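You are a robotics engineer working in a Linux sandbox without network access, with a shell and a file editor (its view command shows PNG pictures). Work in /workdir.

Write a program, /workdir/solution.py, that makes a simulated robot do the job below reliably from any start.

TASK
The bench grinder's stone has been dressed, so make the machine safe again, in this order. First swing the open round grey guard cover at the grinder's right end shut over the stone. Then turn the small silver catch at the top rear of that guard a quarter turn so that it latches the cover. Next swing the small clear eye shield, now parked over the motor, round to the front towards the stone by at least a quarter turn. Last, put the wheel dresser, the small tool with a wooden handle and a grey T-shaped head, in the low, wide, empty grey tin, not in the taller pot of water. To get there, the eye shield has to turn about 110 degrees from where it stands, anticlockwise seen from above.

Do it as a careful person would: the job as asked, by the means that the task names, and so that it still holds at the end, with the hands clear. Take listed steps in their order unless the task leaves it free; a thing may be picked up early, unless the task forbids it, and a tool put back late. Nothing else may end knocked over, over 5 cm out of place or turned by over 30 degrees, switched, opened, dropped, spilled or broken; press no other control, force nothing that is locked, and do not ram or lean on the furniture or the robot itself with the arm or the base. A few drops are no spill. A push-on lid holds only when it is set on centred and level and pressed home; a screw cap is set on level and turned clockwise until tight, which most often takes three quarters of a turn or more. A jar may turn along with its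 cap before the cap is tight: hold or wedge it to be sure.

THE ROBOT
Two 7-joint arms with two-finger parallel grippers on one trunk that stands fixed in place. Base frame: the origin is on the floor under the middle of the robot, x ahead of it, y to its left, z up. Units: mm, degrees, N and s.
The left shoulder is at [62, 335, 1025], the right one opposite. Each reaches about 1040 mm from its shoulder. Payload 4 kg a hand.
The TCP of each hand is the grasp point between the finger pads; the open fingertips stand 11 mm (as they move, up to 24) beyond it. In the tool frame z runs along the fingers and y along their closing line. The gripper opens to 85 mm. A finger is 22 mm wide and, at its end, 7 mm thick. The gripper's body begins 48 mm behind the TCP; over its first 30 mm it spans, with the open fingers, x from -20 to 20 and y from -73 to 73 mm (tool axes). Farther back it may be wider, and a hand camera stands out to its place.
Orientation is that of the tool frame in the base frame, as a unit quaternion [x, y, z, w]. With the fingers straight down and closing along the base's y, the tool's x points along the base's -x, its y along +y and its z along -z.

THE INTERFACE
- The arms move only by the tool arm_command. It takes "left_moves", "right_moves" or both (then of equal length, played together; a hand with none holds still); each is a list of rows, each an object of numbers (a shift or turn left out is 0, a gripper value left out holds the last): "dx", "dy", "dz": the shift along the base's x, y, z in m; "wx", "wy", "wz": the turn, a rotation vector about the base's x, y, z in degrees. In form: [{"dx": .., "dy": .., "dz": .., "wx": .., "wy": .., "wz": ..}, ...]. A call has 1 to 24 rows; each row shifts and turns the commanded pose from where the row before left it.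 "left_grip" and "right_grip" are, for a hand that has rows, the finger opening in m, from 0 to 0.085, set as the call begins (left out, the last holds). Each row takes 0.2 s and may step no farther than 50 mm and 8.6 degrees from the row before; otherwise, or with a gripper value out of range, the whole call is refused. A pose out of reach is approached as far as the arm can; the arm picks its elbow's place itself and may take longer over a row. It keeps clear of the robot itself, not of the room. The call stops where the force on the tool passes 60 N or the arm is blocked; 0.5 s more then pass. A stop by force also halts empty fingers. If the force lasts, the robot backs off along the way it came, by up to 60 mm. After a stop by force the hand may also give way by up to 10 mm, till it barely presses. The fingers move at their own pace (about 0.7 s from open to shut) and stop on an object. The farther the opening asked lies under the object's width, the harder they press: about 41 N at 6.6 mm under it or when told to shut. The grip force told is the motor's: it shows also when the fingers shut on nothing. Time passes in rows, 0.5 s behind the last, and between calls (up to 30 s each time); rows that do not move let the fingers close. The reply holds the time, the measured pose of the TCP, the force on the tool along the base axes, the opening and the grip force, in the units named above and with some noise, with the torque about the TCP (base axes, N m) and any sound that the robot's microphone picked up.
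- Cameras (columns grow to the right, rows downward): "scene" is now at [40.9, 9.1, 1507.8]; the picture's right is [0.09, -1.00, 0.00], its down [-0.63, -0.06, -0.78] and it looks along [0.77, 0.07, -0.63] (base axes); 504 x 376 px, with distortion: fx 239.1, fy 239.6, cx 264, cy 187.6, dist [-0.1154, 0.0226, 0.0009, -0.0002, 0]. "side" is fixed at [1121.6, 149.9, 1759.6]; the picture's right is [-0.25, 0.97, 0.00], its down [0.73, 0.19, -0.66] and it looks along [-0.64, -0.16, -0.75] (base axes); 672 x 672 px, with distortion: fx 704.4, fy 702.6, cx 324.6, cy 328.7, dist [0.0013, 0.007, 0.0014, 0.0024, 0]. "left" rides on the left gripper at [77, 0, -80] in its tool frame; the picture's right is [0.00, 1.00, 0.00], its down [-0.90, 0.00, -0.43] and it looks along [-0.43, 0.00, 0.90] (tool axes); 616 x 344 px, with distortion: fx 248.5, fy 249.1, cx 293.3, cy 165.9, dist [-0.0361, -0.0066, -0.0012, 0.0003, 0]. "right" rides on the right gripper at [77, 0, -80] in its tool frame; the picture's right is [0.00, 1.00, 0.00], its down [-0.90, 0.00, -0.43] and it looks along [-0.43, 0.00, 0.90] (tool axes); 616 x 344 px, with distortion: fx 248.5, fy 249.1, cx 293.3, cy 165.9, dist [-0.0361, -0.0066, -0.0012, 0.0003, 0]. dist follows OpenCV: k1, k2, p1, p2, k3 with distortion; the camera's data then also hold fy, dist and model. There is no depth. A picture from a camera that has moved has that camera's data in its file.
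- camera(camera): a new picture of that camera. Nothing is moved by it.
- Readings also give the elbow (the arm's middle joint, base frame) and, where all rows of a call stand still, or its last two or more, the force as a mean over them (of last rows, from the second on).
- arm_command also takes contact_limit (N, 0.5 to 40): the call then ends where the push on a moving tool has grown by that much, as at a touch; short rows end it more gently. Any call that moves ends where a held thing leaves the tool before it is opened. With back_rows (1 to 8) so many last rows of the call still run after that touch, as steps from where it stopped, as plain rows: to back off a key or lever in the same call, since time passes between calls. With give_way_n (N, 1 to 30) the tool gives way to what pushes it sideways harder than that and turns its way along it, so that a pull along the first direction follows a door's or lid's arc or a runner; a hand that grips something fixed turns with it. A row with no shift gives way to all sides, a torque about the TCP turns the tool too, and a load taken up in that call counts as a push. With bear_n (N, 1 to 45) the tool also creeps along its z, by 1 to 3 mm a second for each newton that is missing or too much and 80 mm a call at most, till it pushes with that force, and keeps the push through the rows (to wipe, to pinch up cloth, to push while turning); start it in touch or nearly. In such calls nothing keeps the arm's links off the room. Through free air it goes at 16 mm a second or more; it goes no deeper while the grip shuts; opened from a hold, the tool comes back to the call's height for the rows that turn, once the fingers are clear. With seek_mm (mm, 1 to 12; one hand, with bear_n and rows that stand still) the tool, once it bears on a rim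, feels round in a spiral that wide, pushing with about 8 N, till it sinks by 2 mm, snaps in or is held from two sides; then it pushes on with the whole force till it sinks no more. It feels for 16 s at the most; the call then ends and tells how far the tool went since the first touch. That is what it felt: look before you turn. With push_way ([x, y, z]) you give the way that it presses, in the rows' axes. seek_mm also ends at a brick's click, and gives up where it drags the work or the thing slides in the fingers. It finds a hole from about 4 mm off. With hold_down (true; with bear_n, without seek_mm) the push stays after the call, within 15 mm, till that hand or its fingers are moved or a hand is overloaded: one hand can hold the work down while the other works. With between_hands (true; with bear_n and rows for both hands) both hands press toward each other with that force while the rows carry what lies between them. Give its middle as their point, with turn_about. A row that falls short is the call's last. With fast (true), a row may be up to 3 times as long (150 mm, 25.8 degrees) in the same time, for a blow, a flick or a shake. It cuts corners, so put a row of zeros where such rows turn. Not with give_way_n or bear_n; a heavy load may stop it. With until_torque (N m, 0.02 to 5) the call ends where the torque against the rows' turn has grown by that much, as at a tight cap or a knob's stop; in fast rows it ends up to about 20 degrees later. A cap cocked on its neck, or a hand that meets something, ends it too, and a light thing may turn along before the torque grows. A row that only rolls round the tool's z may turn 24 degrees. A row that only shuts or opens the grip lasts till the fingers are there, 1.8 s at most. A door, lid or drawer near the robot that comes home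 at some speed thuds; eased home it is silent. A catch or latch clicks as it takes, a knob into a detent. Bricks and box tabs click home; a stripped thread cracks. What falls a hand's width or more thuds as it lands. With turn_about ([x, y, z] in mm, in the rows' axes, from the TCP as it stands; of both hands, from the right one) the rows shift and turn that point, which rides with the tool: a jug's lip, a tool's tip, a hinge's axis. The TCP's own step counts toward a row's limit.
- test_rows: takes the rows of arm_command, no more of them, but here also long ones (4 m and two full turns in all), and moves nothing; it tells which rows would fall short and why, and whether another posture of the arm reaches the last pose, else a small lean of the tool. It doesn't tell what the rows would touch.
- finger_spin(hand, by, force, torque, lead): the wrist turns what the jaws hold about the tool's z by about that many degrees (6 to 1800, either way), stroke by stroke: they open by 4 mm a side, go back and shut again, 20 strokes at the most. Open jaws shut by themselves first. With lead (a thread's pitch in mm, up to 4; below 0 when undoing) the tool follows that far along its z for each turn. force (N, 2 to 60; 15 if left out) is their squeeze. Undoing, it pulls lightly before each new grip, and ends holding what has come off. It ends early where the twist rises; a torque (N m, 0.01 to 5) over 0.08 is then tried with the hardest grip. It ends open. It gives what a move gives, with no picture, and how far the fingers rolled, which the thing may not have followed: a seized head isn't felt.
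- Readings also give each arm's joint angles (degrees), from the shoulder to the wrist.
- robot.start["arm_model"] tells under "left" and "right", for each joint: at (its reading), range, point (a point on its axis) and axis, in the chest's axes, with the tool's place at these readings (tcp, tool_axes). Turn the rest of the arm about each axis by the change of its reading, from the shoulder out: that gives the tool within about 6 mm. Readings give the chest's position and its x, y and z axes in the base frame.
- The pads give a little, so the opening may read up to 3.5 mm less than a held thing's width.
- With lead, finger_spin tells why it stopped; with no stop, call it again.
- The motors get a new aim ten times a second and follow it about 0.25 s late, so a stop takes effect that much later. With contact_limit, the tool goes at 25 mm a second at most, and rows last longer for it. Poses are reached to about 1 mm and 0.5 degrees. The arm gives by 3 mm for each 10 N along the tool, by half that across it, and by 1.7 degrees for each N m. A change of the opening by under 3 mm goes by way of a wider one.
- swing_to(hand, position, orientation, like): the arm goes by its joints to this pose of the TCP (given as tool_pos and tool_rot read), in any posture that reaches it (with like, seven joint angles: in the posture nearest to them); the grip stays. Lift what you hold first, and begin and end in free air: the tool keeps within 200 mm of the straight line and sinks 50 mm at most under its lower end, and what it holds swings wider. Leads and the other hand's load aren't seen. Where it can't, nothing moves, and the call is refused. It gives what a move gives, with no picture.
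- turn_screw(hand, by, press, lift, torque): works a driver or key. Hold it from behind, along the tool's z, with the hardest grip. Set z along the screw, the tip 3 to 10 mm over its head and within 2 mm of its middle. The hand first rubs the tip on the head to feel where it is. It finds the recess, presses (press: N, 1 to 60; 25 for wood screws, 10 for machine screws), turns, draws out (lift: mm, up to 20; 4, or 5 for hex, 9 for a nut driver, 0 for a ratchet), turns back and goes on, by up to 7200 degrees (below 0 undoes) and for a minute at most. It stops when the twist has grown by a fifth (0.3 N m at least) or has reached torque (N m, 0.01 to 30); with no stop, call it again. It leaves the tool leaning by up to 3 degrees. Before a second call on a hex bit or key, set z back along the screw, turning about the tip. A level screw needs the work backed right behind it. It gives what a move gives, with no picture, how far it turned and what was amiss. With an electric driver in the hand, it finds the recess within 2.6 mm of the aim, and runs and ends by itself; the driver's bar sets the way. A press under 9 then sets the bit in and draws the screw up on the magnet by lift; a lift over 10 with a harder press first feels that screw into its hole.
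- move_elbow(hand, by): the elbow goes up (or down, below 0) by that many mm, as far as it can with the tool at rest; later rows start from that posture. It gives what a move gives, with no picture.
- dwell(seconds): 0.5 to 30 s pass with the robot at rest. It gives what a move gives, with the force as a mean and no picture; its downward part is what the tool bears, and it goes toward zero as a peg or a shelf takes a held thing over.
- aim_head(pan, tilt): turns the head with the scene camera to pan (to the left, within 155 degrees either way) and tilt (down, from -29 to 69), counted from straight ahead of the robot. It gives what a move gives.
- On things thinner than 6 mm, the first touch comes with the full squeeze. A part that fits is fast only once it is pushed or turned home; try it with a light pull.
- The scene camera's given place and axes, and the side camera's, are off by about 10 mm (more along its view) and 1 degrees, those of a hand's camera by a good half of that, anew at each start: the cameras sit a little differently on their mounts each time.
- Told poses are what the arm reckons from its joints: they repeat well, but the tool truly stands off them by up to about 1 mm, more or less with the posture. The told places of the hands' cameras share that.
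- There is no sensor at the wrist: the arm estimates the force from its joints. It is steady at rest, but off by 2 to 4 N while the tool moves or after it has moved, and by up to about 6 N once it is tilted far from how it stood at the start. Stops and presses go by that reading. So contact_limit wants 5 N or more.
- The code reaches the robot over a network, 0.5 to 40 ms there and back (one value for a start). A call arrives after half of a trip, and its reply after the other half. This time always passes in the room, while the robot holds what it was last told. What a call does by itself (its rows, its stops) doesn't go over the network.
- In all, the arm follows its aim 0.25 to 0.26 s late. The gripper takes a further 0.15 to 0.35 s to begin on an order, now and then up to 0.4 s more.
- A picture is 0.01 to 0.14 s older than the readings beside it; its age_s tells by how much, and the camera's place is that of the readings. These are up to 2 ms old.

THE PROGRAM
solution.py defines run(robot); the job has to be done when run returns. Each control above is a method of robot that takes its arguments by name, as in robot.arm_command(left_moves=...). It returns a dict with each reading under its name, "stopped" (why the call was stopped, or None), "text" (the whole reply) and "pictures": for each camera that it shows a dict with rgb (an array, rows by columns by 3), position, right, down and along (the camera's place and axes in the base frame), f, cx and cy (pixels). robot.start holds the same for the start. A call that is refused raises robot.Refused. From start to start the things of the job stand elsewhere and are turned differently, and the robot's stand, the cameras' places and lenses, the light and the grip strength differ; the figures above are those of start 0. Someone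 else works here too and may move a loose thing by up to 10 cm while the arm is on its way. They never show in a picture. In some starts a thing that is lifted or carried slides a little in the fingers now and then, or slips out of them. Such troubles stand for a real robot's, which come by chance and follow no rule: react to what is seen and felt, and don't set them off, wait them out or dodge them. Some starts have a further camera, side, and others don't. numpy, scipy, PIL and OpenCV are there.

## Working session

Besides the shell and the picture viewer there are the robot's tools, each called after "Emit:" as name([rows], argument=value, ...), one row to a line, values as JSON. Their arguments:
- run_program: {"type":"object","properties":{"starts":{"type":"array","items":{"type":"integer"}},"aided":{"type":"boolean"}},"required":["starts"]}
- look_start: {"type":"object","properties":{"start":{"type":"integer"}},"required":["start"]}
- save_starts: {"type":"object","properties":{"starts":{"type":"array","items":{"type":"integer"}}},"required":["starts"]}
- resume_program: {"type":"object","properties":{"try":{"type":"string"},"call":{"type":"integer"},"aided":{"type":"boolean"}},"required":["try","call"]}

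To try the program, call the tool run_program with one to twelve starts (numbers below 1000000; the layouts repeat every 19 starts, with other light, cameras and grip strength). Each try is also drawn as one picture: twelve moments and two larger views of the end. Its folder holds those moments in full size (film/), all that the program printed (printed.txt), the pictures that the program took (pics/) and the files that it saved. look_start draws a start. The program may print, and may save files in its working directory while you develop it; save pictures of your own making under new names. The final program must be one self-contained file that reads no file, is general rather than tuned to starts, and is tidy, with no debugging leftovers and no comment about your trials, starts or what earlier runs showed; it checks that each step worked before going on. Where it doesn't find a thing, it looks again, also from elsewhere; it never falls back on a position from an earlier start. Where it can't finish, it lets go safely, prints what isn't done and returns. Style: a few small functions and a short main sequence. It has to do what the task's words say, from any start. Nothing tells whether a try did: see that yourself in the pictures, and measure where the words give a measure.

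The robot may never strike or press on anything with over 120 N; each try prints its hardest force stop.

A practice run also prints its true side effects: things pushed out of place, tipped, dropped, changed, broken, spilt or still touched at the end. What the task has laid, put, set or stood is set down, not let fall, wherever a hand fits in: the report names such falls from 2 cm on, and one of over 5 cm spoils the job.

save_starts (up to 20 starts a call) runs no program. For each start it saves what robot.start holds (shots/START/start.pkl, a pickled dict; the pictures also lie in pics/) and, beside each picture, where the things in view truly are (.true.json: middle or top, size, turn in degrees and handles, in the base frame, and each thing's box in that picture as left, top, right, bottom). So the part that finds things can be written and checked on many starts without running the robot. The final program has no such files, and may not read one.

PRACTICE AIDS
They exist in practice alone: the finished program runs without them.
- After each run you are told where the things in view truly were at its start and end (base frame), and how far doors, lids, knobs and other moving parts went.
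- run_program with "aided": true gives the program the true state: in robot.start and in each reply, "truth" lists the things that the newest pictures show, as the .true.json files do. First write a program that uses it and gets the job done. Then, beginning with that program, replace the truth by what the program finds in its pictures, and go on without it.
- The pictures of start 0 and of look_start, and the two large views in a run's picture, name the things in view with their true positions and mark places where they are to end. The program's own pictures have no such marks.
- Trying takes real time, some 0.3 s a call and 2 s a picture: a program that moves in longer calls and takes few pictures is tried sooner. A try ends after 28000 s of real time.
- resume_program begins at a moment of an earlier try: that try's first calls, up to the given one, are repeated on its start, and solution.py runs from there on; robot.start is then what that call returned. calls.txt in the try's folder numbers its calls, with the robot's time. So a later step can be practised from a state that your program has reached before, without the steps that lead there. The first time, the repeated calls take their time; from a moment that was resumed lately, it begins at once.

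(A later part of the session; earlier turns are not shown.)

Emit:
run_program(starts=[13,7,6,11,14,12], aided=true)

```text
start 13: the program crashed; ended at 114 s after 70 calls; force stops 0; side effects: none; picture: runs/006_start13/film.png
truly, at the start (base frame, mm): stone cover middle [660.0, 132.0, 975.0], turned to 85.0 degrees (shut 0.0, open 85.0); stone cover catch middle [633.0, 214.0, 1054.0], turned to 90.0 degrees (shut 0.0, open 90.0); eye shield middle [563.0, 314.0, 1087.0], turned to 0.0 degrees (shut 0.0, open 125.0); wheel dresser middle [631.0, -325.0, 869.0], turned 45.0 degrees; drain tin middle [903.0, 121.0, 891.0], turned 101.0 degrees; tool rest middle [479.0, 261.0, 966.0], slid to 0.0 (shut 0.0, open 16.0); tool rest wing nut middle [492.0, 284.0, 942.0], turned to 0.0 degrees (shut 0.0, open 180.0); grinding wheel middle [569.0, 247.0, 975.0], turned to 0.0 degrees (shut 0.0, open 360.0); grinder switch middle [506.0, 372.0, 897.0], turned to -13.0 degrees (shut -13.0, open 13.0); wire wheel middle [570.0, 494.0, 975.0], turned to 0.0 degrees (shut 0.0, open 360.0); wire wheel cover catch middle [624.0, 533.0, 1052.0], turned to 0.0 degrees (shut 0.0, open 90.0); wire wheel cover middle [578.0, 530.0, 978.0], turned to 0.0 degrees (shut 0.0, open 85.0)
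truly, at the end (base frame, mm): stone cover middle [575.0, 217.0, 975.0], turned to -0.0 degrees (shut 0.0, open 85.0); stone cover catch middle [624.0, 214.0, 1052.0], turned to -0.0 degrees (shut 0.0, open 90.0); eye shield middle [526.0, 279.0, 1087.0], turned to 111.6 degrees (shut 0.0, open 125.0); wheel dresser middle [631.0, -325.0, 869.0], turned 45.0 degrees; drain tin middle [903.0, 121.0, 891.0], turned 101.0 degrees; quench pot middle [835.0, -30.0, 910.0], turned -90.0 degrees; plaited rope middle [832.0, 234.0, 949.0]; right bit case catch middle [801.0, 270.0, 983.0], turned to -0.0 degrees (shut 0.0, open 70.0); bit case lid middle [831.0, 313.0, 991.0], turned to -0.0 degrees (shut 0.0, open 110.0); pliers handle middle [825.0, 329.0, 1004.0], turned to 0.0 degrees (shut 0.0, open 30.0); left bit case catch middle [794.0, 322.0, 983.0], turned to -0.0 degrees (shut 0.0, open 70.0); plaited rope middle [721.0, 308.0, 971.0]; pair of pliers middle [841.0, 335.0, 1006.0], turned -68.0 degrees; bit case middle [829.0, 313.0, 973.0], turned -82.0 degrees; jack pump lever middle [1028.0, 9.0, 919.0], turned to -0.0 degrees (shut -8.0, open 40.0); plaited rope middle [750.0, 335.0, 986.0]
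truly, parts that move: stone cover turns from 0 (shut) to 85 (open) degrees: 85 at the start, -0 to 85 on the way, -0 at the end; stone cover catch turns from 0 (shut) to 90 (open) degrees: 90 at the start, -0 to 90 on the way, -0 at the end; eye shield turns from 0 (shut) to 125 (open) degrees: 0 at the start, 0 to 111.6 on the way, 111.6 at the end; tool rest slides from 0 (shut) to 16 (open) mm: 0 at the start, 0 to 0 on the way, 0 at the end; tool rest wing nut turns from 0 (shut) to 180 (open) degrees: 0 at the start, 0 to 0 on the way, 0 at the end; grinding wheel turns from 0 (shut) to 360 (open) degrees: 0 at the start, 0 to 0 on the way, 0 at the end; grinder switch turns from -13 (shut) to 13 (open) degrees: -13 at the start, -13 to -13 on the way, -13 at the end; wire wheel turns from 0 (shut) to 360 (open) degrees: 0 at the start, 0 to 0 on the way, 0 at the end
Traceback (most recent call last):
  File "solution.py", line 463, in run
    D,tin=state(); hand,grasp,rest=choose_grasp(hands,D,tin)
                                   ~~~~~~~~~~~~^^^^^^^^^^^^^
  File "solution.py", line 402, in choose_grasp
    raise Failed("no hand reaches both the dresser and the tin")
<run_path>.Failed: no hand reaches both the dresser and the tin

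start 7: the program ran to its end; ended at 297 s after 136 calls; force stops 0; side effects: none; picture: runs/006_start7/film.png
truly, at the start (base frame, mm): stone cover middle [490.0, -373.0, 975.0], turned to 85.0 degrees (shut 0.0, open 85.0); stone cover catch middle [528.0, -296.0, 1054.0], turned to 90.0 degrees (shut 0.0, open 90.0); eye shield middle [549.0, -176.0, 1087.0], turned to 0.0 degrees (shut 0.0, open 125.0); wheel dresser middle [206.0, -534.0, 869.0], turned -113.0 degrees; drain tin middle [704.0, -582.0, 891.0], turned -40.0 degrees; tool rest middle [453.0, -155.0, 966.0], slid to 0.0 (shut 0.0, open 16.0); grinding wheel middle [507.0, -228.0, 975.0], turned to 0.0 degrees (shut 0.0, open 360.0); grinder switch middle [550.0, -94.0, 897.0], turned to -13.0 degrees (shut -13.0, open 13.0); wire wheel middle [681.0, -53.0, 975.0], turned to 0.0 degrees (shut 0.0, open 360.0); quench pot middle [499.0, -612.0, 910.0], turned -135.0 degrees; wire wheel cover catch middle [747.0, -64.0, 1052.0], turned to 0.0 degrees (shut 0.0, open 90.0); wire wheel cover middle [713.0, -34.0, 978.0], turned to 0.0 degrees (shut 0.0, open 85.0); centre punch middle [378.0, -732.0, 866.0], turned -77.0 degrees
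truly, at the end (base frame, mm): stone cover middle [489.0, -253.0, 975.0], turned to -0.0 degrees (shut 0.0, open 85.0); stone cover catch middle [522.0, -289.0, 1052.0], turned to -0.0 degrees (shut 0.0, open 90.0); eye shield middle [499.0, -174.0, 1087.0], turned to 110.3 degrees (shut 0.0, open 125.0); wheel dresser middle [713.0, -579.0, 907.0], turned -150.0 degrees; drain tin middle [700.0, -586.0, 891.0], turned -42.0 degrees; quench pot middle [499.0, -612.0, 910.0], turned -135.0 degrees; centre punch middle [378.0, -732.0, 866.0], turned -77.0 degrees; flat steel bar middle [460.0, -721.0, 863.0], turned -63.0 degrees; long rusty bolt middle [299.0, -839.0, 870.0], turned -27.0 degrees; angle iron offcut middle [375.0, -834.0, 872.0], turned -38.0 degrees
truly, parts that move: stone cover turns from 0 (shut) to 85 (open) degrees: 85 at the start, -0 to 85 on the way, -0 at the end; stone cover catch turns from 0 (shut) to 90 (open) degrees: 90 at the start, -0 to 90 on the way, -0 at the end; eye shield turns from 0 (shut) to 125 (open) degrees: 0 at the start, 0 to 110.3 on the way, 110.3 at the end; tool rest slides from 0 (shut) to 16 (open) mm: 0 at the start, 0 to 0 on the way, 0 at the end; grinding wheel turns from 0 (shut) to 360 (open) degrees: 0 at the start, 0 to 0 on the way, 0 at the end; grinder switch turns from -13 (shut) to 13 (open) degrees: -13 at the start, -13 to -13 on the way, -13 at the end; wire wheel turns from 0 (shut) to 360 (open) degrees: 0 at the start, 0 to 0 on the way, 0 at the end; wire wheel cover catch turns from 0 (shut) to 90 (open) degrees: 0 at the start, 0 to 0 on the way, 0 at the end

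start 6: the program ran to its end; ended at 155 s after 102 calls; force stops 0; side effects: none; picture: runs/006_start6/film.png
truly, at the start (base frame, mm): stone cover middle [711.0, 182.0, 975.0], turned to 85.0 degrees (shut 0.0, open 85.0); stone cover catch middle [683.0, 264.0, 1054.0], turned to 90.0 degrees (shut 0.0, open 90.0); eye shield middle [613.0, 364.0, 1087.0], turned to 0.0 degrees (shut 0.0, open 125.0); wheel dresser middle [672.0, 4.0, 869.0], turned 27.0 degrees; drain tin middle [942.0, 167.0, 891.0], turned 105.0 degrees; tool rest middle [529.0, 311.0, 966.0], slid to 0.0 (shut 0.0, open 16.0); grinding wheel middle [619.0, 297.0, 975.0], turned to 0.0 degrees (shut 0.0, open 360.0); grinder switch middle [556.0, 422.0, 897.0], turned to -13.0 degrees (shut -13.0, open 13.0); wire wheel middle [620.0, 544.0, 975.0], turned to 0.0 degrees (shut 0.0, open 360.0)
truly, at the end (base frame, mm): stone cover middle [625.0, 267.0, 975.0], turned to -0.0 degrees (shut 0.0, open 85.0); stone cover catch middle [674.0, 264.0, 1052.0], turned to -0.0 degrees (shut 0.0, open 90.0); eye shield middle [575.0, 329.0, 1087.0], turned to 111.2 degrees (shut 0.0, open 125.0); wheel dresser middle [955.0, 159.0, 907.0], turned 150.0 degrees; drain tin middle [942.0, 167.0, 891.0], turned 105.0 degrees; wire wheel middle [620.0, 544.0, 975.0], turned to 0.0 degrees (shut 0.0, open 360.0); wire wheel cover middle [628.0, 580.0, 978.0], turned to 0.0 degrees (shut 0.0, open 85.0); wire wheel cover catch middle [674.0, 583.0, 1052.0], turned to 0.0 degrees (shut 0.0, open 90.0); grinder switch middle [556.0, 422.0, 897.0], turned to -13.0 degrees (shut -13.0, open 13.0); tie wire middle [567.0, 724.0, 863.0]; tool rest middle [529.0, 311.0, 966.0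], slid to 0.0 (shut 0.0, open 16.0)
truly, parts that move: stone cover turns from 0 (shut) to 85 (open) degrees: 85 at the start, -0 to 85 on the way, -0 at the end; stone cover catch turns from 0 (shut) to 90 (open) degrees: 90 at the start, -0 to 90 on the way, -0 at the end; eye shield turns from 0 (shut) to 125 (open) degrees: 0 at the start, 0 to 111.2 on the way, 111.2 at the end; tool rest slides from 0 (shut) to 16 (open) mm: 0 at the start, 0 to 0 on the way, 0 at the end; grinding wheel turns from 0 (shut) to 360 (open) degrees: 0 at the start, 0 to 0 on the way, 0 at the end; grinder switch turns from -13 (shut) to 13 (open) degrees: -13 at the start, -13 to -13 on the way, -13 at the end; wire wheel turns from 0 (shut) to 360 (open) degrees: 0 at the start, 0 to 0 on the way, 0 at the end; wire wheel cover turns from 0 (shut) to 85 (open) degrees: 0 at the start, 0 to 0 on the way, 0 at the end

start 11: the program ran to its end; ended at 187 s after 103 calls; force stops 0; side effects: none; picture: runs/006_start11/film.png
truly, at the start (base frame, mm): stone cover middle [510.0, -18.0, 975.0], turned to 85.0 degrees (shut 0.0, open 85.0); stone cover catch middle [483.0, 64.0, 1054.0], turned to 90.0 degrees (shut 0.0, open 90.0); eye shield middle [413.0, 164.0, 1087.0], turned to 0.0 degrees (shut 0.0, open 125.0); wheel dresser middle [528.0, -287.0, 869.0], turned 6.0 degrees; drain tin middle [773.0, -46.0, 891.0], turned -90.0 degrees; tool rest middle [329.0, 111.0, 966.0], slid to 0.0 (shut 0.0, open 16.0); grinding wheel middle [419.0, 97.0, 975.0], turned to 0.0 degrees (shut 0.0, open 360.0); tool rest wing nut middle [342.0, 134.0, 942.0], turned to 0.0 degrees (shut 0.0, open 180.0); wire wheel cover catch middle [474.0, 383.0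, 1052.0], turned to 0.0 degrees (shut 0.0, open 90.0); wire wheel middle [419.0, 344.0, 975.0], turned to 0.0 degrees (shut 0.0, open 360.0); wire wheel cover middle [428.0, 380.0, 978.0], turned to 0.0 degrees (shut 0.0, open 85.0); grinder switch middle [356.0, 222.0, 897.0], turned to -13.0 degrees (shut -13.0, open 13.0); plaited rope middle [576.0, 204.0, 982.0]; plaited rope middle [571.0, 158.0, 971.0]; plaited rope middle [600.0, 185.0, 986.0]; left bit case catch middle [644.0, 172.0, 983.0], turned to -0.0 degrees (shut 0.0, open 70.0)
truly, at the end (base frame, mm): stone cover middle [425.0, 67.0, 975.0], turned to -0.0 degrees (shut 0.0, open 85.0); stone cover catch middle [474.0, 64.0, 1052.0], turned to -0.0 degrees (shut 0.0, open 90.0); eye shield middle [375.0, 129.0, 1087.0], turned to 111.0 degrees (shut 0.0, open 125.0); wheel dresser middle [785.0, -53.0, 907.0], turned 135.0 degrees; drain tin middle [773.0, -46.0, 891.0], turned -90.0 degrees; wire wheel cover catch middle [474.0, 383.0, 1052.0], turned to 0.0 degrees (shut 0.0, open 90.0); wire wheel cover middle [428.0, 380.0, 978.0], turned to 0.0 degrees (shut 0.0, open 85.0); bolt middle [375.0, 590.0, 866.0], turned -80.0 degrees; pipe tee middle [403.0, 560.0, 874.0], turned 70.0 degrees; aluminium cowl middle [583.0, 534.0, 993.0], turned -90.0 degrees; wire wheel middle [419.0, 344.0, 975.0], turned to 0.0 degrees (shut 0.0, open 360.0); clevis middle [439.0, 489.0, 882.0], turned -93.0 degrees; shackle middle [461.0, 603.0, 866.0], turned 20.0 degrees; rusty mounting bracket middle [486.0, 516.0, 887.0], turned -90.0 degrees; steering strut middle [513.0, 443.0, 913.0], turned -90.0 degrees; coil spring middle [540.0, 583.0, 889.0], turned -90.0 degrees
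truly, parts that move: stone cover turns from 0 (shut) to 85 (open) degrees: 85 at the start, -0 to 85 on the way, -0 at the end; stone cover catch turns from 0 (shut) to 90 (open) degrees: 90 at the start, -0 to 90 on the way, -0 at the end; eye shield turns from 0 (shut) to 125 (open) degrees: 0 at the start, 0 to 111 on the way, 111 at the end; tool rest slides from 0 (shut) to 16 (open) mm: 0 at the start, 0 to 0 on the way, 0 at the end; grinding wheel turns from 0 (shut) to 360 (open) degrees: 0 at the start, 0 to 0 on the way, 0 at the end; tool rest wing nut turns from 0 (shut) to 180 (open) degrees: 0 at the start, 0 to 0 on the way, 0 at the end; wire wheel cover catch turns from 0 (shut) to 90 (open) degrees: 0 at the start, 0 to 0 on the way, 0 at the end; wire wheel turns from 0 (shut) to 360 (open) degrees: 0 at the start, 0 to 0 on the way, 0 at the end

start 14: the program ran to its end; ended at 159 s after 100 calls; force stops 0; side effects: none; picture: runs/006_start14/film.png
truly, at the start (base frame, mm): stone cover middle [660.0, 32.0, 975.0], turned to 85.0 degrees (shut 0.0, open 85.0); stone cover catch middle [633.0, 114.0, 1054.0], turned to 90.0 degrees (shut 0.0, open 90.0); eye shield middle [563.0, 214.0, 1087.0], turned to 0.0 degrees (shut 0.0, open 125.0); wheel dresser middle [690.0, -177.0, 869.0], turned -116.0 degrees; drain tin middle [923.0, 4.0, 891.0], turned -90.0 degrees; tool rest middle [479.0, 161.0, 966.0], slid to 0.0 (shut 0.0, open 16.0); tool rest wing nut middle [492.0, 184.0, 942.0], turned to 0.0 degrees (shut 0.0, open 180.0); grinding wheel middle [569.0, 147.0, 975.0], turned to 0.0 degrees (shut 0.0, open 360.0); grinder switch middle [506.0, 272.0, 897.0], turned to -13.0 degrees (shut -13.0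, open 13.0); wire wheel middle [569.0, 394.0, 975.0], turned to 0.0 degrees (shut 0.0, open 360.0); wire wheel cover catch middle [624.0, 433.0, 1052.0], turned to 0.0 degrees (shut 0.0, open 90.0); wire wheel cover middle [578.0, 430.0, 978.0], turned to 0.0 degrees (shut 0.0, open 85.0)
truly, at the end (base frame, mm): stone cover middle [575.0, 117.0, 975.0], turned to -0.0 degrees (shut 0.0, open 85.0); stone cover catch middle [624.0, 114.0, 1052.0], turned to -0.0 degrees (shut 0.0, open 90.0); eye shield middle [525.0, 179.0, 1087.0], turned to 111.4 degrees (shut 0.0, open 125.0); wheel dresser middle [937.0, 2.0, 907.0], turned 180.0 degrees; drain tin middle [923.0, 4.0, 891.0], turned -90.0 degrees; wire wheel cover catch middle [624.0, 433.0, 1052.0], turned to 0.0 degrees (shut 0.0, open 90.0); wire wheel cover middle [578.0, 430.0, 978.0], turned to 0.0 degrees (shut 0.0, open 85.0); tie wire middle [516.0, 574.0, 863.0]; bolt middle [525.0, 640.0, 866.0], turned -80.0 degrees; wire wheel middle [569.0, 394.0, 975.0], turned to 0.0 degrees (shut 0.0, open 360.0); pipe tee middle [553.0, 610.0, 874.0], turned 70.0 degrees; clevis middle [589.0, 539.0, 882.0], turned -93.0 degrees
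truly, parts that move: stone cover turns from 0 (shut) to 85 (open) degrees: 85 at the start, -0 to 85 on the way, -0 at the end; stone cover catch turns from 0 (shut) to 90 (open) degrees: 90 at the start, -0 to 90 on the way, -0 at the end; eye shield turns from 0 (shut) to 125 (open) degrees: 0 at the start, 0 to 111.4 on the way, 111.4 at the end; tool rest slides from 0 (shut) to 16 (open) mm: 0 at the start, 0 to 0 on the way, 0 at the end; tool rest wing nut turns from 0 (shut) to 180 (open) degrees: 0 at the start, 0 to 0 on the way, 0 at the end; grinding wheel turns from 0 (shut) to 360 (open) degrees: 0 at the start, 0 to 0 on the way, 0 at the end; grinder switch turns from -13 (shut) to 13 (open) degrees: -13 at the start, -13 to -13 on the way, -13 at the end; wire wheel turns from 0 (shut) to 360 (open) degrees: 0 at the start, 0 to 0 on the way, 0 at the end

start 12: the program ran to its end; ended at 163 s after 112 calls; force stops 0; side effects: none; picture: runs/006_start12/film.png
truly, at the start (base frame, mm): stone cover middle [610.0, -18.0, 975.0], turned to 85.0 degrees (shut 0.0, open 85.0); stone cover catch middle [583.0, 64.0, 1054.0], turned to 90.0 degrees (shut 0.0, open 90.0); eye shield middle [513.0, 164.0, 1087.0], turned to 0.0 degrees (shut 0.0, open 125.0); wheel dresser middle [609.0, -241.0, 869.0], turned -125.0 degrees; drain tin middle [867.0, -28.0, 891.0], turned 172.0 degrees; tool rest middle [429.0, 111.0, 966.0], slid to 0.0 (shut 0.0, open 16.0); tool rest wing nut middle [442.0, 134.0, 942.0], turned to 0.0 degrees (shut 0.0, open 180.0); grinding wheel middle [519.0, 97.0, 975.0], turned to 0.0 degrees (shut 0.0, open 360.0); grinder switch middle [456.0, 222.0, 897.0], turned to -13.0 degrees (shut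 -13.0, open 13.0); wire wheel middle [519.0, 344.0, 975.0], turned to 0.0 degrees (shut 0.0, open 360.0); wire wheel cover catch middle [574.0, 383.0, 1052.0], turned to 0.0 degrees (shut 0.0, open 90.0); wire wheel cover middle [528.0, 380.0, 978.0], turned to 0.0 degrees (shut 0.0, open 85.0); plaited rope middle [671.0, 158.0, 971.0]; plaited rope middle [676.0, 204.0, 982.0]; plaited rope middle [700.0, 185.0, 986.0]
truly, at the end (base frame, mm): stone cover middle [525.0, 67.0, 975.0], turned to -0.0 degrees (shut 0.0, open 85.0); stone cover catch middle [574.0, 64.0, 1052.0], turned to -0.0 degrees (shut 0.0, open 90.0); eye shield middle [475.0, 129.0, 1087.0], turned to 111.0 degrees (shut 0.0, open 125.0); wheel dresser middle [881.0, -21.0, 908.0], turned -150.0 degrees; drain tin middle [867.0, -28.0, 891.0], turned 172.0 degrees; bolt middle [475.0, 590.0, 866.0], turned -80.0 degrees; wire wheel cover catch middle [574.0, 383.0, 1052.0], turned to 0.0 degrees (shut 0.0, open 90.0); pipe tee middle [503.0, 560.0, 874.0], turned 70.0 degrees; wire wheel cover middle [528.0, 380.0, 978.0], turned to 0.0 degrees (shut 0.0, open 85.0); wire wheel middle [519.0, 344.0, 975.0], turned to 0.0 degrees (shut 0.0, open 360.0); clevis middle [539.0, 489.0, 882.0], turned -93.0 degrees; shackle middle [561.0, 603.0, 866.0], turned 20.0 degrees; rusty mounting bracket middle [586.0, 516.0, 887.0], turned -90.0 degrees; aluminium cowl middle [683.0, 534.0, 993.0], turned -90.0 degrees; pulley middle [570.0, 770.0, 879.0], turned -90.0 degrees
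truly, parts that move: stone cover turns from 0 (shut) to 85 (open) degrees: 85 at the start, -0 to 85 on the way, -0 at the end; stone cover catch turns from 0 (shut) to 90 (open) degrees: 90 at the start, -0 to 90 on the way, -0 at the end; eye shield turns from 0 (shut) to 125 (open) degrees: 0 at the start, 0 to 111 on the way, 111 at the end; tool rest slides from 0 (shut) to 16 (open) mm: 0 at the start, 0 to 0 on the way, 0 at the end; tool rest wing nut turns from 0 (shut) to 180 (open) degrees: 0 at the start, 0 to 0 on the way, 0 at the end; grinding wheel turns from 0 (shut) to 360 (open) degrees: 0 at the start, 0 to 0 on the way, 0 at the end; grinder switch turns from -13 (shut) to 13 (open) degrees: -13 at the start, -13 to -13 on the way, -13 at the end; wire wheel turns from 0 (shut) to 360 (open) degrees: 0 at the start, 0 to 0 on the way, 0 at the end
```

```bash
cd /workdir && ls && cat src/a_base.py src/b_hand.py
```

```text
dry.py
dry2.py
e1.py
e2.py
e3.py
e4.py
lib.py
log.txt
meas.py
mk.sh
mont.py
pics
runs
shots
show.py
solution.py
src
start0
tr.py
v
vis.py
import itertools

import cv2
import numpy as np
from scipy import ndimage
from scipy.optimize import least_squares
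from scipy.spatial.transform import Rotation

X, Y, Z = np.eye(3)
TIP = 24


class Failed(Exception):
    """A step could not be done."""


def unit(v):
    return np.asarray(v, float) / np.linalg.norm(v, axis=-1, keepdims=True)


def pose(at=(0, 0, 0), z=Z, x=X):
    """The 4 x 4 frame at a point with this z axis, and its x axis as near to x as can be."""
    z = unit(z)
    y = unit(np.cross(z, x))
    return np.vstack([np.column_stack([np.cross(y, z), y, z, at]), [0, 0, 0, 1]])


def turn(axis, degrees, about=(0, 0, 0)):
    frame = np.eye(4)
    frame[:3, :3] = Rotation.from_rotvec(np.multiply(axis, degrees), degrees=True).as_matrix()
    frame[:3, 3] = about - frame[:3, :3] @ about
    return frame


def apply(frame, points):
    return np.asarray(points, float) @ frame[:3, :3].T + frame[:3, 3]


def difference(a, b):
    """The shift and the rotation vector that lead from frame a to frame b."""
    return b[:3, 3] - a[:3, 3], Rotation.from_matrix(b[:3, :3] @ a[:3, :3].T).as_rotvec(degrees=True)


def subdivide(path, mm, degrees):
    fine = [path[0]]
    for a, b in zip(path, path[1:]):
        shift, spin = difference(a, b)
        n = int(max(np.linalg.norm(shift) / mm, np.linalg.norm(spin) / degrees)) + 1
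        fine += [pose(shift * k / n) @ turn(spin, k / n, a[:3, 3]) @ a for k in range(1, n + 1)]
    return fine


class Arm:
    """One arm's kinematics."""

    def __init__(self, start, side):
        model = start["arm_model"][side]
        chest = pose(start["chest position"], start["chest axes"][2], start["chest axes"][0])
        self.zero = np.array(model["at"])
        self.low, self.high = np.array(model["range"]).T
        self.points = apply(chest, model["point"])
        self.axes = unit(model["axis"]) @ chest[:3, :3].T
        self.tool = chest @ pose(model["tcp"], model["tool_axes"][2], model["tool_axes"][0])
        self.shoulder, elbow, wrist = self.points[[1, 3, 5]]
        self.wrist = apply(np.linalg.inv(self.tool), wrist)
        self.length = np.linalg.norm(elbow - self.shoulder) + np.linalg.norm(wrist - elbow)

    def forward(self, angles):
        """The tool's frame, and the joints' points and axes."""
        turns = Rotation.from_rotvec(self.axes * (angles - self.zero)[:, None], degrees=True).as_matrix()
        frame, points, axes = np.eye(4), [], []
        for point, axis, rotation in zip(self.points, self.axes, turns):
            points.append(apply(frame, point))
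            axes.append(frame[:3, :3] @ axis)
            frame[:3, :3] = frame[:3, :3] @ rotation
            frame[:3, 3] = points[-1] - frame[:3, :3] @ point
        return frame @ self.tool, np.array(points), np.array(axes)

    def inverse(self, goal, angles, free=1):
        """Joint angles near the given ones that reach goal (limits aside), or None."""
        for _ in range(40):
            tool, points, axes = self.forward(angles)
            shift, spin = difference(tool, goal)
            error = np.r_[shift / 300, np.radians(spin)]
            if np.linalg.norm(error) < 2e-3:
                return angles
            jacobian = np.c_[np.cross(axes, tool[:3, 3] - points) / 300, axes].T * free
            step = np.degrees(jacobian.T @ np.linalg.solve(jacobian @ jacobian.T + 1e-3 * np.eye(6), error))
            angles = angles + step * min(1, 25 / abs(step).max())
            angles[3] = max(angles[3], 5)
        return None

    def spans(self, goal, spare=5):
        return np.linalg.norm(apply(goal, self.wrist) - self.shoulder) < self.length - spare

    def tracks(self, path):
        """Joint tracks along the path, elbow up, that keep inside the joints' ranges."""
        out = apply(path[0], self.wrist) - self.shoulder
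        heading = np.degrees(np.arctan2(out[1], out[0])) * self.axes[0, 2]
        for swivel in (0, -30, 30, -60, 60):
            seed = np.array([heading, 20, swivel, 70, 0, 60, 0])
            track = [self.inverse(path[0], seed, free=np.arange(7) != 2)]
            for goal in subdivide(path, 80, 20)[1:]:
                track.append(None if track[-1] is None else self.inverse(goal, track[-1]))
            if track[-1] is None:
                continue
            flipped = np.array(track) * [1, 1, 1, 1, 1, -1, 1] + [0, 0, 0, 0, 180, 0, 180]
            for option in (np.array(track), flipped):
                option = option - 360 * np.round(option[0] / 360)
                if np.all((option > self.low + 4) & (option < self.high - 4)):
                    yield option

    def overhead(self, goal, height):
        """The frame raised to this height, mainly by lifting the arm about its shoulder, so that it stays in reach."""
        if goal[2, 3] >= height:
            return goal
        out = goal[:3, 3] - self.shoulder
        sines = np.minimum(np.array([out[2], height - self.shoulder[2]]) / np.linalg.norm(out), 1)
        lifted = turn(unit(np.cross(out, Z)), min(30, np.degrees(np.ptp(np.arcsin(sines)))), self.shoulder) @ goal
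        return pose((height - lifted[2, 3]) * Z) @ lifted


MARGIN = 6
GRIPPER = np.array([(0, side * y, z, radius) for side in (-1, 1)
                    for y, z, radius in ((18, 12, 11), (28, -12, 14), (38, -42, 18), (42, -68, 20))]
                   + [(0, 0, -62, 22), (77, 0, -90, 30), (60, -25, -160, 28), (60, 25, -160, 28)])


def gripper_balls(tool):
    return np.c_[apply(tool, GRIPPER[:, :3]), GRIPPER[:, 3]]


def clearance(balls, pillars):
    """The least gap between balls (x, y, z, radius) and pillars that stand on the bench (x, y, top)."""
    offset = balls[:, None, :3] - pillars
    offset[..., 2] = np.maximum(offset[..., 2], 0)
    return np.min(np.linalg.norm(offset, axis=2) - balls[:, 3:], initial=np.inf)


class Hand:
    """One hand's moves. A path is a list of tool frames."""

    def __init__(self, robot, side, eyes):
        self.robot, self.side, self.eyes, self.reply = robot, side, eyes, robot.start
        self.arm = Arm(robot.start, side)
        self.aim = self.tool
        self.height = min(robot.start[f"{s}_tool_pos"][2] for s in ("left", "right"))
        self.other, self.parked, self.pillars = None, False, np.empty((0, 3))

    def read(self, name):
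        return np.array(self.reply[f"{self.side}_{name}"])

    @property
    def tool(self):
        axes = Rotation.from_quat(self.read("tool_rot")).as_matrix()
        return pose(self.read("tool_pos"), axes[:, 2], axes[:, 0])

    def rows(self, path):
        steps = [difference(a, b) for a, b in zip(path, path[1:])]
        names = "dx", "dy", "dz", "wx", "wy", "wz"
        return {f"{self.side}_moves": [dict(zip(names, np.r_[shift / 1000, spin].tolist())) for shift, spin in steps]}

    def feel(self, *path, mm=40, degrees=8, **options):
        """Follow the path in straight lines, and tell whether a touch ended it."""
        fine = subdivide([self.aim, *path], mm, degrees)
        for first in range(0, len(fine) - 1, 24):
            self.reply = self.robot.arm_command(**self.rows(fine[first:first + 25]), **options)
            say(self, "move", path[-1])  # DEV
            if self.reply["stopped"]:
                self.aim = self.tool
                return True
        self.aim = self.tool if "out of reach" in self.reply["text"] else path[-1]
        return False

    def move(self, *path, **options):
        if self.feel(*path, **options):
            raise Failed(f"the {self.side} hand met something on its way")

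    def grip(self, width):
        self.reply = self.robot.arm_command(**{f"{self.side}_moves": [{}], f"{self.side}_grip": width / 1000})
        say(self, "grip")  # DEV
        return self.read("gripper_width")

    def look(self):
        return self.eyes.look(self.side)

    def clear(self, angles, fingers):
        """Whether the arm in this posture, with or without its fingers, keeps off the known obstacles."""
        tool, points, _ = self.arm.forward(angles)
        links = np.linspace(points[[1, 3, 5]], [points[3], points[5], apply(tool, -115 * Z)], 10).reshape(-1, 3)
        balls = np.c_[links, np.tile([55, 55, 45], 10)]
        if fingers:
            balls = np.r_[balls, gripper_balls(tool)]
        return clearance(balls, self.pillars) > MARGIN

    def tracks(self, path, fingers=False):
        """The joint tracks that come down on the path from travelling height and follow it."""
        if all(self.arm.spans(goal) for goal in path):
            for track in self.arm.tracks([self.arm.overhead(path[0], self.height), *path]):
                if all(self.clear(angles, fingers) for angles in track):
                    yield track

    def can_follow(self, path):
        text = self.robot.test_rows(**self.rows([self.aim, *path]))["text"]
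        if "would fall short" in text: print("  test", text)  # DEV
        return "would fall short" not in text

    def rise(self):
        if self.aim[2, 3] < self.height - 5:
            self.move(self.arm.overhead(self.aim, self.height))

    def swing(self, angles):
        """Go into this posture at travelling height, and tell whether that worked."""
        self.rise()
        postures = np.linspace(self.read("joint angles"), angles, 9)[1:]
        way = [self.arm.overhead(self.arm.forward(posture)[0], self.height) for posture in postures]
        try:
            self.reply = self.robot.swing_to(hand=self.side, position=way[-1][:3, 3].tolist(), like=angles.tolist(),
                                             orientation=Rotation.from_matrix(way[-1][:3, :3]).as_quat().tolist())
        except self.robot.Refused:
            print("  refused", self.read("joint angles"), angles)  # DEV
            if not self.can_follow(way):
                return False
            self.move(*way)
            return True
        say(self, "swing %s" % np.round(angles).astype(int), way[-1])  # DEV
        self.aim = self.tool if self.reply["stopped"] else way[-1]
        if self.reply["stopped"]:
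            raise Failed(f"the {self.side} arm met something on its way")
        return True

    def travel(self, path, parking=False):
        """Go high over the path's beginning, in a posture that can follow all of it; tell whether there is one."""
        now = self.read("joint angles")
        for track in sorted(self.tracks(path), key=lambda t: np.linalg.norm(t[0] - now) + 2 * abs(t[0][2])):
            if not parking:
                self.other.park()
            self.parked = False
            if self.swing(track[0]) and (parking or self.can_follow(path)):
                self.parked = parking
                return True
        return False

    def park(self):
        out = np.sign(self.arm.shoulder[1])
        rest = pose((*(self.arm.shoulder[:2] + (250, 280 * out)), self.height), -Z, (1, out, 0))
        if not self.parked and not self.travel([rest], parking=True):
            raise Failed(f"the {self.side} arm cannot get out of the way")


def reach(hands, paths, what):
    """Bring a hand over the first path that one of them can follow."""
    for k, path in enumerate(paths):
        for hand in hands:
            if hand.travel(path):
                print("reach", what, k, hand.side)  # DEV
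                return hand, path
    raise Failed(f"{what} is out of reach")


CAMERA = pose((77, 0, -80), (-0.43, 0, 0.9), Y)


def viewpoint(eye, target, up=Z):
    """The tool frame whose camera looks from eye at target."""
    along = np.subtract(target, eye)
    return pose(eye, along, np.cross(along, up)) @ np.linalg.inv(CAMERA)
```

```bash
cd /workdir && cat src/d_steps.py src/dev.py e4.py
```

```text
HINGE = np.array([94, 0, 0.])
CATCH = np.array([58, 0, 83.])
POST = np.array([-13, 63, 113.])
AXIS_HEIGHT = 115
TIN_RADIUS, TIN_HEIGHT = 60, 62
POT_RADIUS, POT_HEIGHT = 47, 95
HANDLE_RADIUS = 9


def circle(radius, n=48):
    angles = np.arange(n) * 2 * np.pi / n
    return radius * np.c_[np.cos(angles), np.sin(angles), np.zeros(n)]


def cover_paths(grinder):
    tips = [apply(turn(Z, angle, HINGE), (-32, -14, 45)) for angle in (97, *range(85, -1, -5))]
    tips = [tips[0] + (0, -25, 70), *tips, (-32, 2, 45), (-32, -45, 65)]
    for tilt in (30, 45, 20, 10, 0, 60):
        yield [grinder @ pose(tip) @ turn(X, -tilt) @ pose(z=Y, x=Z) @ pose(-TIP * Z) for tip in tips]


def shut_cover(hands, grinder):
    hand, path = reach(hands, cover_paths(grinder), "the cover")
    hand.grip(0)
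    hand.move(*path[:-2])
    touched = hand.feel(path[-2], mm=1.5, contact_limit=8)
    gap = -apply(np.linalg.inv(grinder) @ hand.tool, (11, 0, TIP))[1]
    print("cover gap", gap, touched)
    hand.move(path[-1])


def catch_paths(grinder):
    for flip in (0, 180):
        hold = grinder @ pose(CATCH - (TIP + 8) * Y, Y, np.cross(CATCH, Y)) @ turn(Z, flip)
        turned = hold @ turn(Z, 92)
        yield [hold @ pose(-25 * Z), hold, turned, turned @ pose(-30 * Z)]


def latch_catch(hands, grinder):
    hand, (before, hold, turned, after) = reach(hands, catch_paths(grinder), "the catch")
    hand.grip(20)
    hand.move(before)
    hand.move(hold, contact_limit=8)
    hand.grip(0)
    hand.feel(turned, degrees=6, give_way_n=6)
    hand.grip(20)
    hand.move(after)


def shield_paths(grinder):
    tips = [apply(turn(Z, angle, POST), (31, 100, 88)) for angle in range(-10, 111, 10)]
    tips = [tips[0] + 60 * Z, *tips, tips[-2], tips[-2] + 60 * Z, (-110, 70, 170)]
    for tilt in (15, 0, 30):
        yield [grinder @ pose(tip) @ turn(Y, -tilt) @ pose(z=-Z) @ pose(-TIP * Z) for tip in tips]


def swing_shield(hands, grinder):
    hand, path = reach(hands, shield_paths(grinder), "the eye shield")
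    hand.grip(0)
    hand.move(path[0])
    hand.move(path[1], contact_limit=8)
    hand.feel(*path[2:-3], contact_limit=15)
    hand.move(*path[-3:])
    hand.look()


def down_views(hands, spot):
    """Views of a spot on the bench from travelling height, the steepest first."""
    for back in range(60, 500, 60):
        for hand in hands:
            ahead = unit((spot - hand.arm.shoulder) * [1, 1, 0])
            eye = np.r_[spot[:2], hand.height + 60] - back * ahead
            path = [viewpoint(eye + side * np.cross(ahead, Z), spot, ahead) for side in (-50, 50)]
            yield hand, path


def look_down(hands, spot):
    for hand, path in down_views(hands, spot):
        if hand.travel(path):
            hand.grip(85)
            return [hand.move(goal) or hand.look() for goal in path]
    return []


def has_room(hand, path):
    return clearance(gripper_balls(path[-1]), hand.pillars) > MARGIN and next(hand.tracks(path, True), None) is not None


def obstacles(grinder, tin, pot):
    body = [(x, y, 92) for x in range(-105, 110, 30) for y in range(-20, 340, 30)]
    shields = [(x, y, 145) for x in (-75, -45, -15) for y in (25, 55, 85, 255, 285)]
    return np.r_[apply(grinder, body + shields), tin + circle(TIN_RADIUS) + TIN_HEIGHT * Z,
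                 pot + circle(POT_RADIUS + 10) + (POT_HEIGHT + 10) * Z]


def grasps():
    """Tool frames in the dresser's frame, each with its cost."""
    for flip, pitch, roll in itertools.product((-1, 1), range(-30, 31, 10), (0, -8, 8)):
        beyond = HANDLE_RADIUS - 2 - 11 * abs(np.sin(np.radians(pitch))) - 18 * abs(np.sin(np.radians(roll)))
        if beyond > 1:
            grasp = pose(-8 * X) @ turn(X, roll) @ turn(Y, pitch) @ pose(z=-Z, x=flip * X) @ pose((beyond - TIP) * Z)
            yield (pitch / 15) ** 2 + abs(roll) / 4 + 3 * (flip > 0), grasp


def rests(tin):
    """Frames of the dresser with its head on the tin's floor and its handle on the rim, each with its cost."""
    for heading, out, roll in itertools.product(range(0, 360, 15), (47, 30, 12), (0, -15, 15, -30, 30)):
        head = np.array([out, 0, 11 + 15 * abs(np.sin(np.radians(roll)))])
        run, rise = out + TIN_RADIUS, TIN_HEIGHT - head[2]
        slope = np.degrees(np.arctan2(rise, run) + np.arcsin(HANDLE_RADIUS / np.hypot(run, rise)))
        rest = pose(tin) @ turn(Z, heading) @ pose(head) @ turn(Y, slope) @ turn(X, roll) @ pose(-71 * X)
        yield (47 - out) / 5 + (roll / 12) ** 2, rest


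def pick_path(hand, tool):
    return [hand.arm.overhead(tool, tool[2, 3] + 100), pose(25 * Z) @ tool, tool]


def place_path(hand, tool):
    return [hand.arm.overhead(tool, tool[2, 3] + height) for height in (110, 65)] + [pose(-4 * Z) @ tool]


def choose_grasp(hands, dresser, tin):
    options = [(a + b + 0.5 * hand.parked, hand, k, grasp, rest) for b, rest in rests(tin) for k, (a, grasp) in enumerate(GRASPS)
               for hand in hands if hand.arm.spans(rest @ grasp, 10) and hand.arm.spans(dresser @ grasp)]
    pick = {}
    for cost, hand, k, grasp, rest in sorted(options, key=lambda o: o[0] + 3 * (o[4] @ o[3])[2, 2] - 3 * (o[4] @ o[3])[2, 0]):
        if (hand, k) not in pick:
            pick[hand, k] = has_room(hand, pick_path(hand, dresser @ grasp))
        if pick[hand, k] and has_room(hand, place_path(hand, rest @ grasp)):
            print("grasp", hand.side, cost, "z", grasp[:3, 2] * 100, "x", grasp[:3, 0], "rest x", rest[:3, 0] * 100, rest[:3, 1] * 100)
            return hand, grasp, rest
    raise Failed("no hand reaches both the dresser and the tin")


GRASPS = list(grasps())


def label_views(grinder, bearing, elevations):
    for elevation in np.radians(elevations):
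        away = max(300, 190 / np.sin(elevation)) * np.array([0, -np.cos(elevation), np.sin(elevation)])
        yield [grinder @ pose((0, 10, 20)) @ turn(Z, bearing) @ viewpoint(away, (0, 0, 0))]


LABEL_VIEWS = (-40, (50, 40, 60, 30)), (-15, (62, 55, 47, 40, 30)), (8, (38, 30, 45, 55, 24))


np.set_printoptions(precision=1, suppress=True, linewidth=200)
DEVG=[np.eye(4)]
def say(hand,tag,goal=None):
    L=hand.reply;h=hand.side
    e=''
    if goal is not None:
        a,b=difference(hand.tool,goal); e='err %.1f %.1f'%(np.linalg.norm(a),np.linalg.norm(b))
    snd=[l for l in L['text'].split('\n') if not any(l.startswith(k) for k in ('time','left_','right_','chest','head','stops so','stopped')) and 'joints allow' not in l]
    tr=[t.get('now') for n in ('stone cover','stone cover catch','eye shield') for t in L.get('truth',[]) if t['name']==n]
    print(' ',h[0],tag,L['time'],apply(np.linalg.inv(DEVG[0]),hand.tool[:3,3]),e,'F',L[h+'_force'],'T',L[h+'_torque'],'w',L[h+'_gripper_width'],L[h+'_grasp_force'],'q',np.round(L[h+'_joint angles']).astype(int),L['stopped'] or '',snd or '',tr or '')
def things(rep): return {t['name']:t for t in rep['truth']}
def true_grinder(rep):
    T=things(rep); ax=-unit(T['grinding wheel']['axis'] if 'grinding wheel' in T else T['stone cover catch']['axis'])
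    return pose(T['stone cover']['pivot'],Z,np.cross(ax,Z))@pose((-94,0,0))
import builtins, json
def print(*a):
    with open('log.txt','a') as f: builtins.print(*a,file=f)
def keep(cam,r):
    with open('truth.jsonl','a') as f: f.write(json.dumps([cam,{t['name']:t for t in r.get('truth',[]) if t['name'] in ('wheel dresser','drain tin','quench pot','eye shield','stone cover','stone cover catch')}])+'\n')


class Eyes:
    def __init__(s,robot): s.robot=robot; s.T=things(robot.start)
    def look(s,cam):
        r=s.robot.camera(camera=cam); s.T.update(things(r)); keep(cam,r)
        print('  look',cam,[(t['centre'],t['yaw'],t['tilt'],t['foot_top_z']) for t in r['truth'] if t['name'] in('wheel dresser','drain tin')])
def run(robot):
    G=DEVG[0]=true_grinder(robot.start)
    eyes=Eyes(robot)
    R,L=hands=[Hand(robot,s,eyes) for s in('right','left')]
    R.other,L.other=L,R
    def state():
        d=eyes.T['wheel dresser']; t=eyes.T['drain tin']
        return pose(d['centre'])@turn(Z,d['yaw']),np.r_[t['centre'][:2],860]
    pot=apply(G,(266,-252,-115))
    R.pillars=L.pillars=obstacles(G,state()[1],pot)
    if not hasattr(robot,'camera'):
        import time;t=time.time()
        D,tin=state(); choose_grasp(hands,D,tin); print(time.time()-t); return
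    for eye in ((420,-150),(330,-480)):
        reach([R],[[viewpoint((*eye,R.height+100),(620,eye[1]+330,900))]],'survey'); R.move(viewpoint((*eye,R.height+100),(620,eye[1]+330,900))); R.look()
    for b,el in LABEL_VIEWS:
        hand,path=reach(hands,label_views(G,b,el),'close'); hand.move(*path); hand.look()
    shut_cover(hands,G); latch_catch(hands,G); swing_shield(hands,G)
    for spot in ((30,-350,-115),(300,-180,-115)): look_down(hands,apply(G,spot))
    for attempt in range(4):
        D,tin=state(); hand,grasp,rest=choose_grasp(hands,D,tin)
        path=pick_path(hand,D@grasp); reach([hand],[path],'dresser'); hand.grip(85); hand.move(path[0]); hand.look()
        if np.linalg.norm((state()[0]-D)[:3,3])>3: print('MOVED'); continue
        hand.grip(40); hand.move(path[1]); hand.look()
        if np.linalg.norm((state()[0]-D)[:3,3])>3: print('MOVED'); hand.move(path[0]); hand.grip(85); hand.look(); continue
        hand.feel(path[2],contact_limit=7); w=hand.grip(0); hand.look()
        hand.move(path[1],path[0]); hand.look()
        if w<10: print('MISSED'); continue
        path=place_path(hand,rest@grasp); reach([hand],[path],'tin'); hand.move(path[0]); hand.look()
        if hand.read('gripper_width')<10: print('LOST'); eyes.look('scene'); continue
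        hand.move(path[1],mm=15); hand.look(); hand.feel(path[2],mm=3,contact_limit=7); hand.look(); hand.grip(36); hand.move(path[2]@pose(-22*Z),path[0],mm=20); hand.grip(85); hand.look()
        break
    R.park();L.park(); eyes.look('scene')
```

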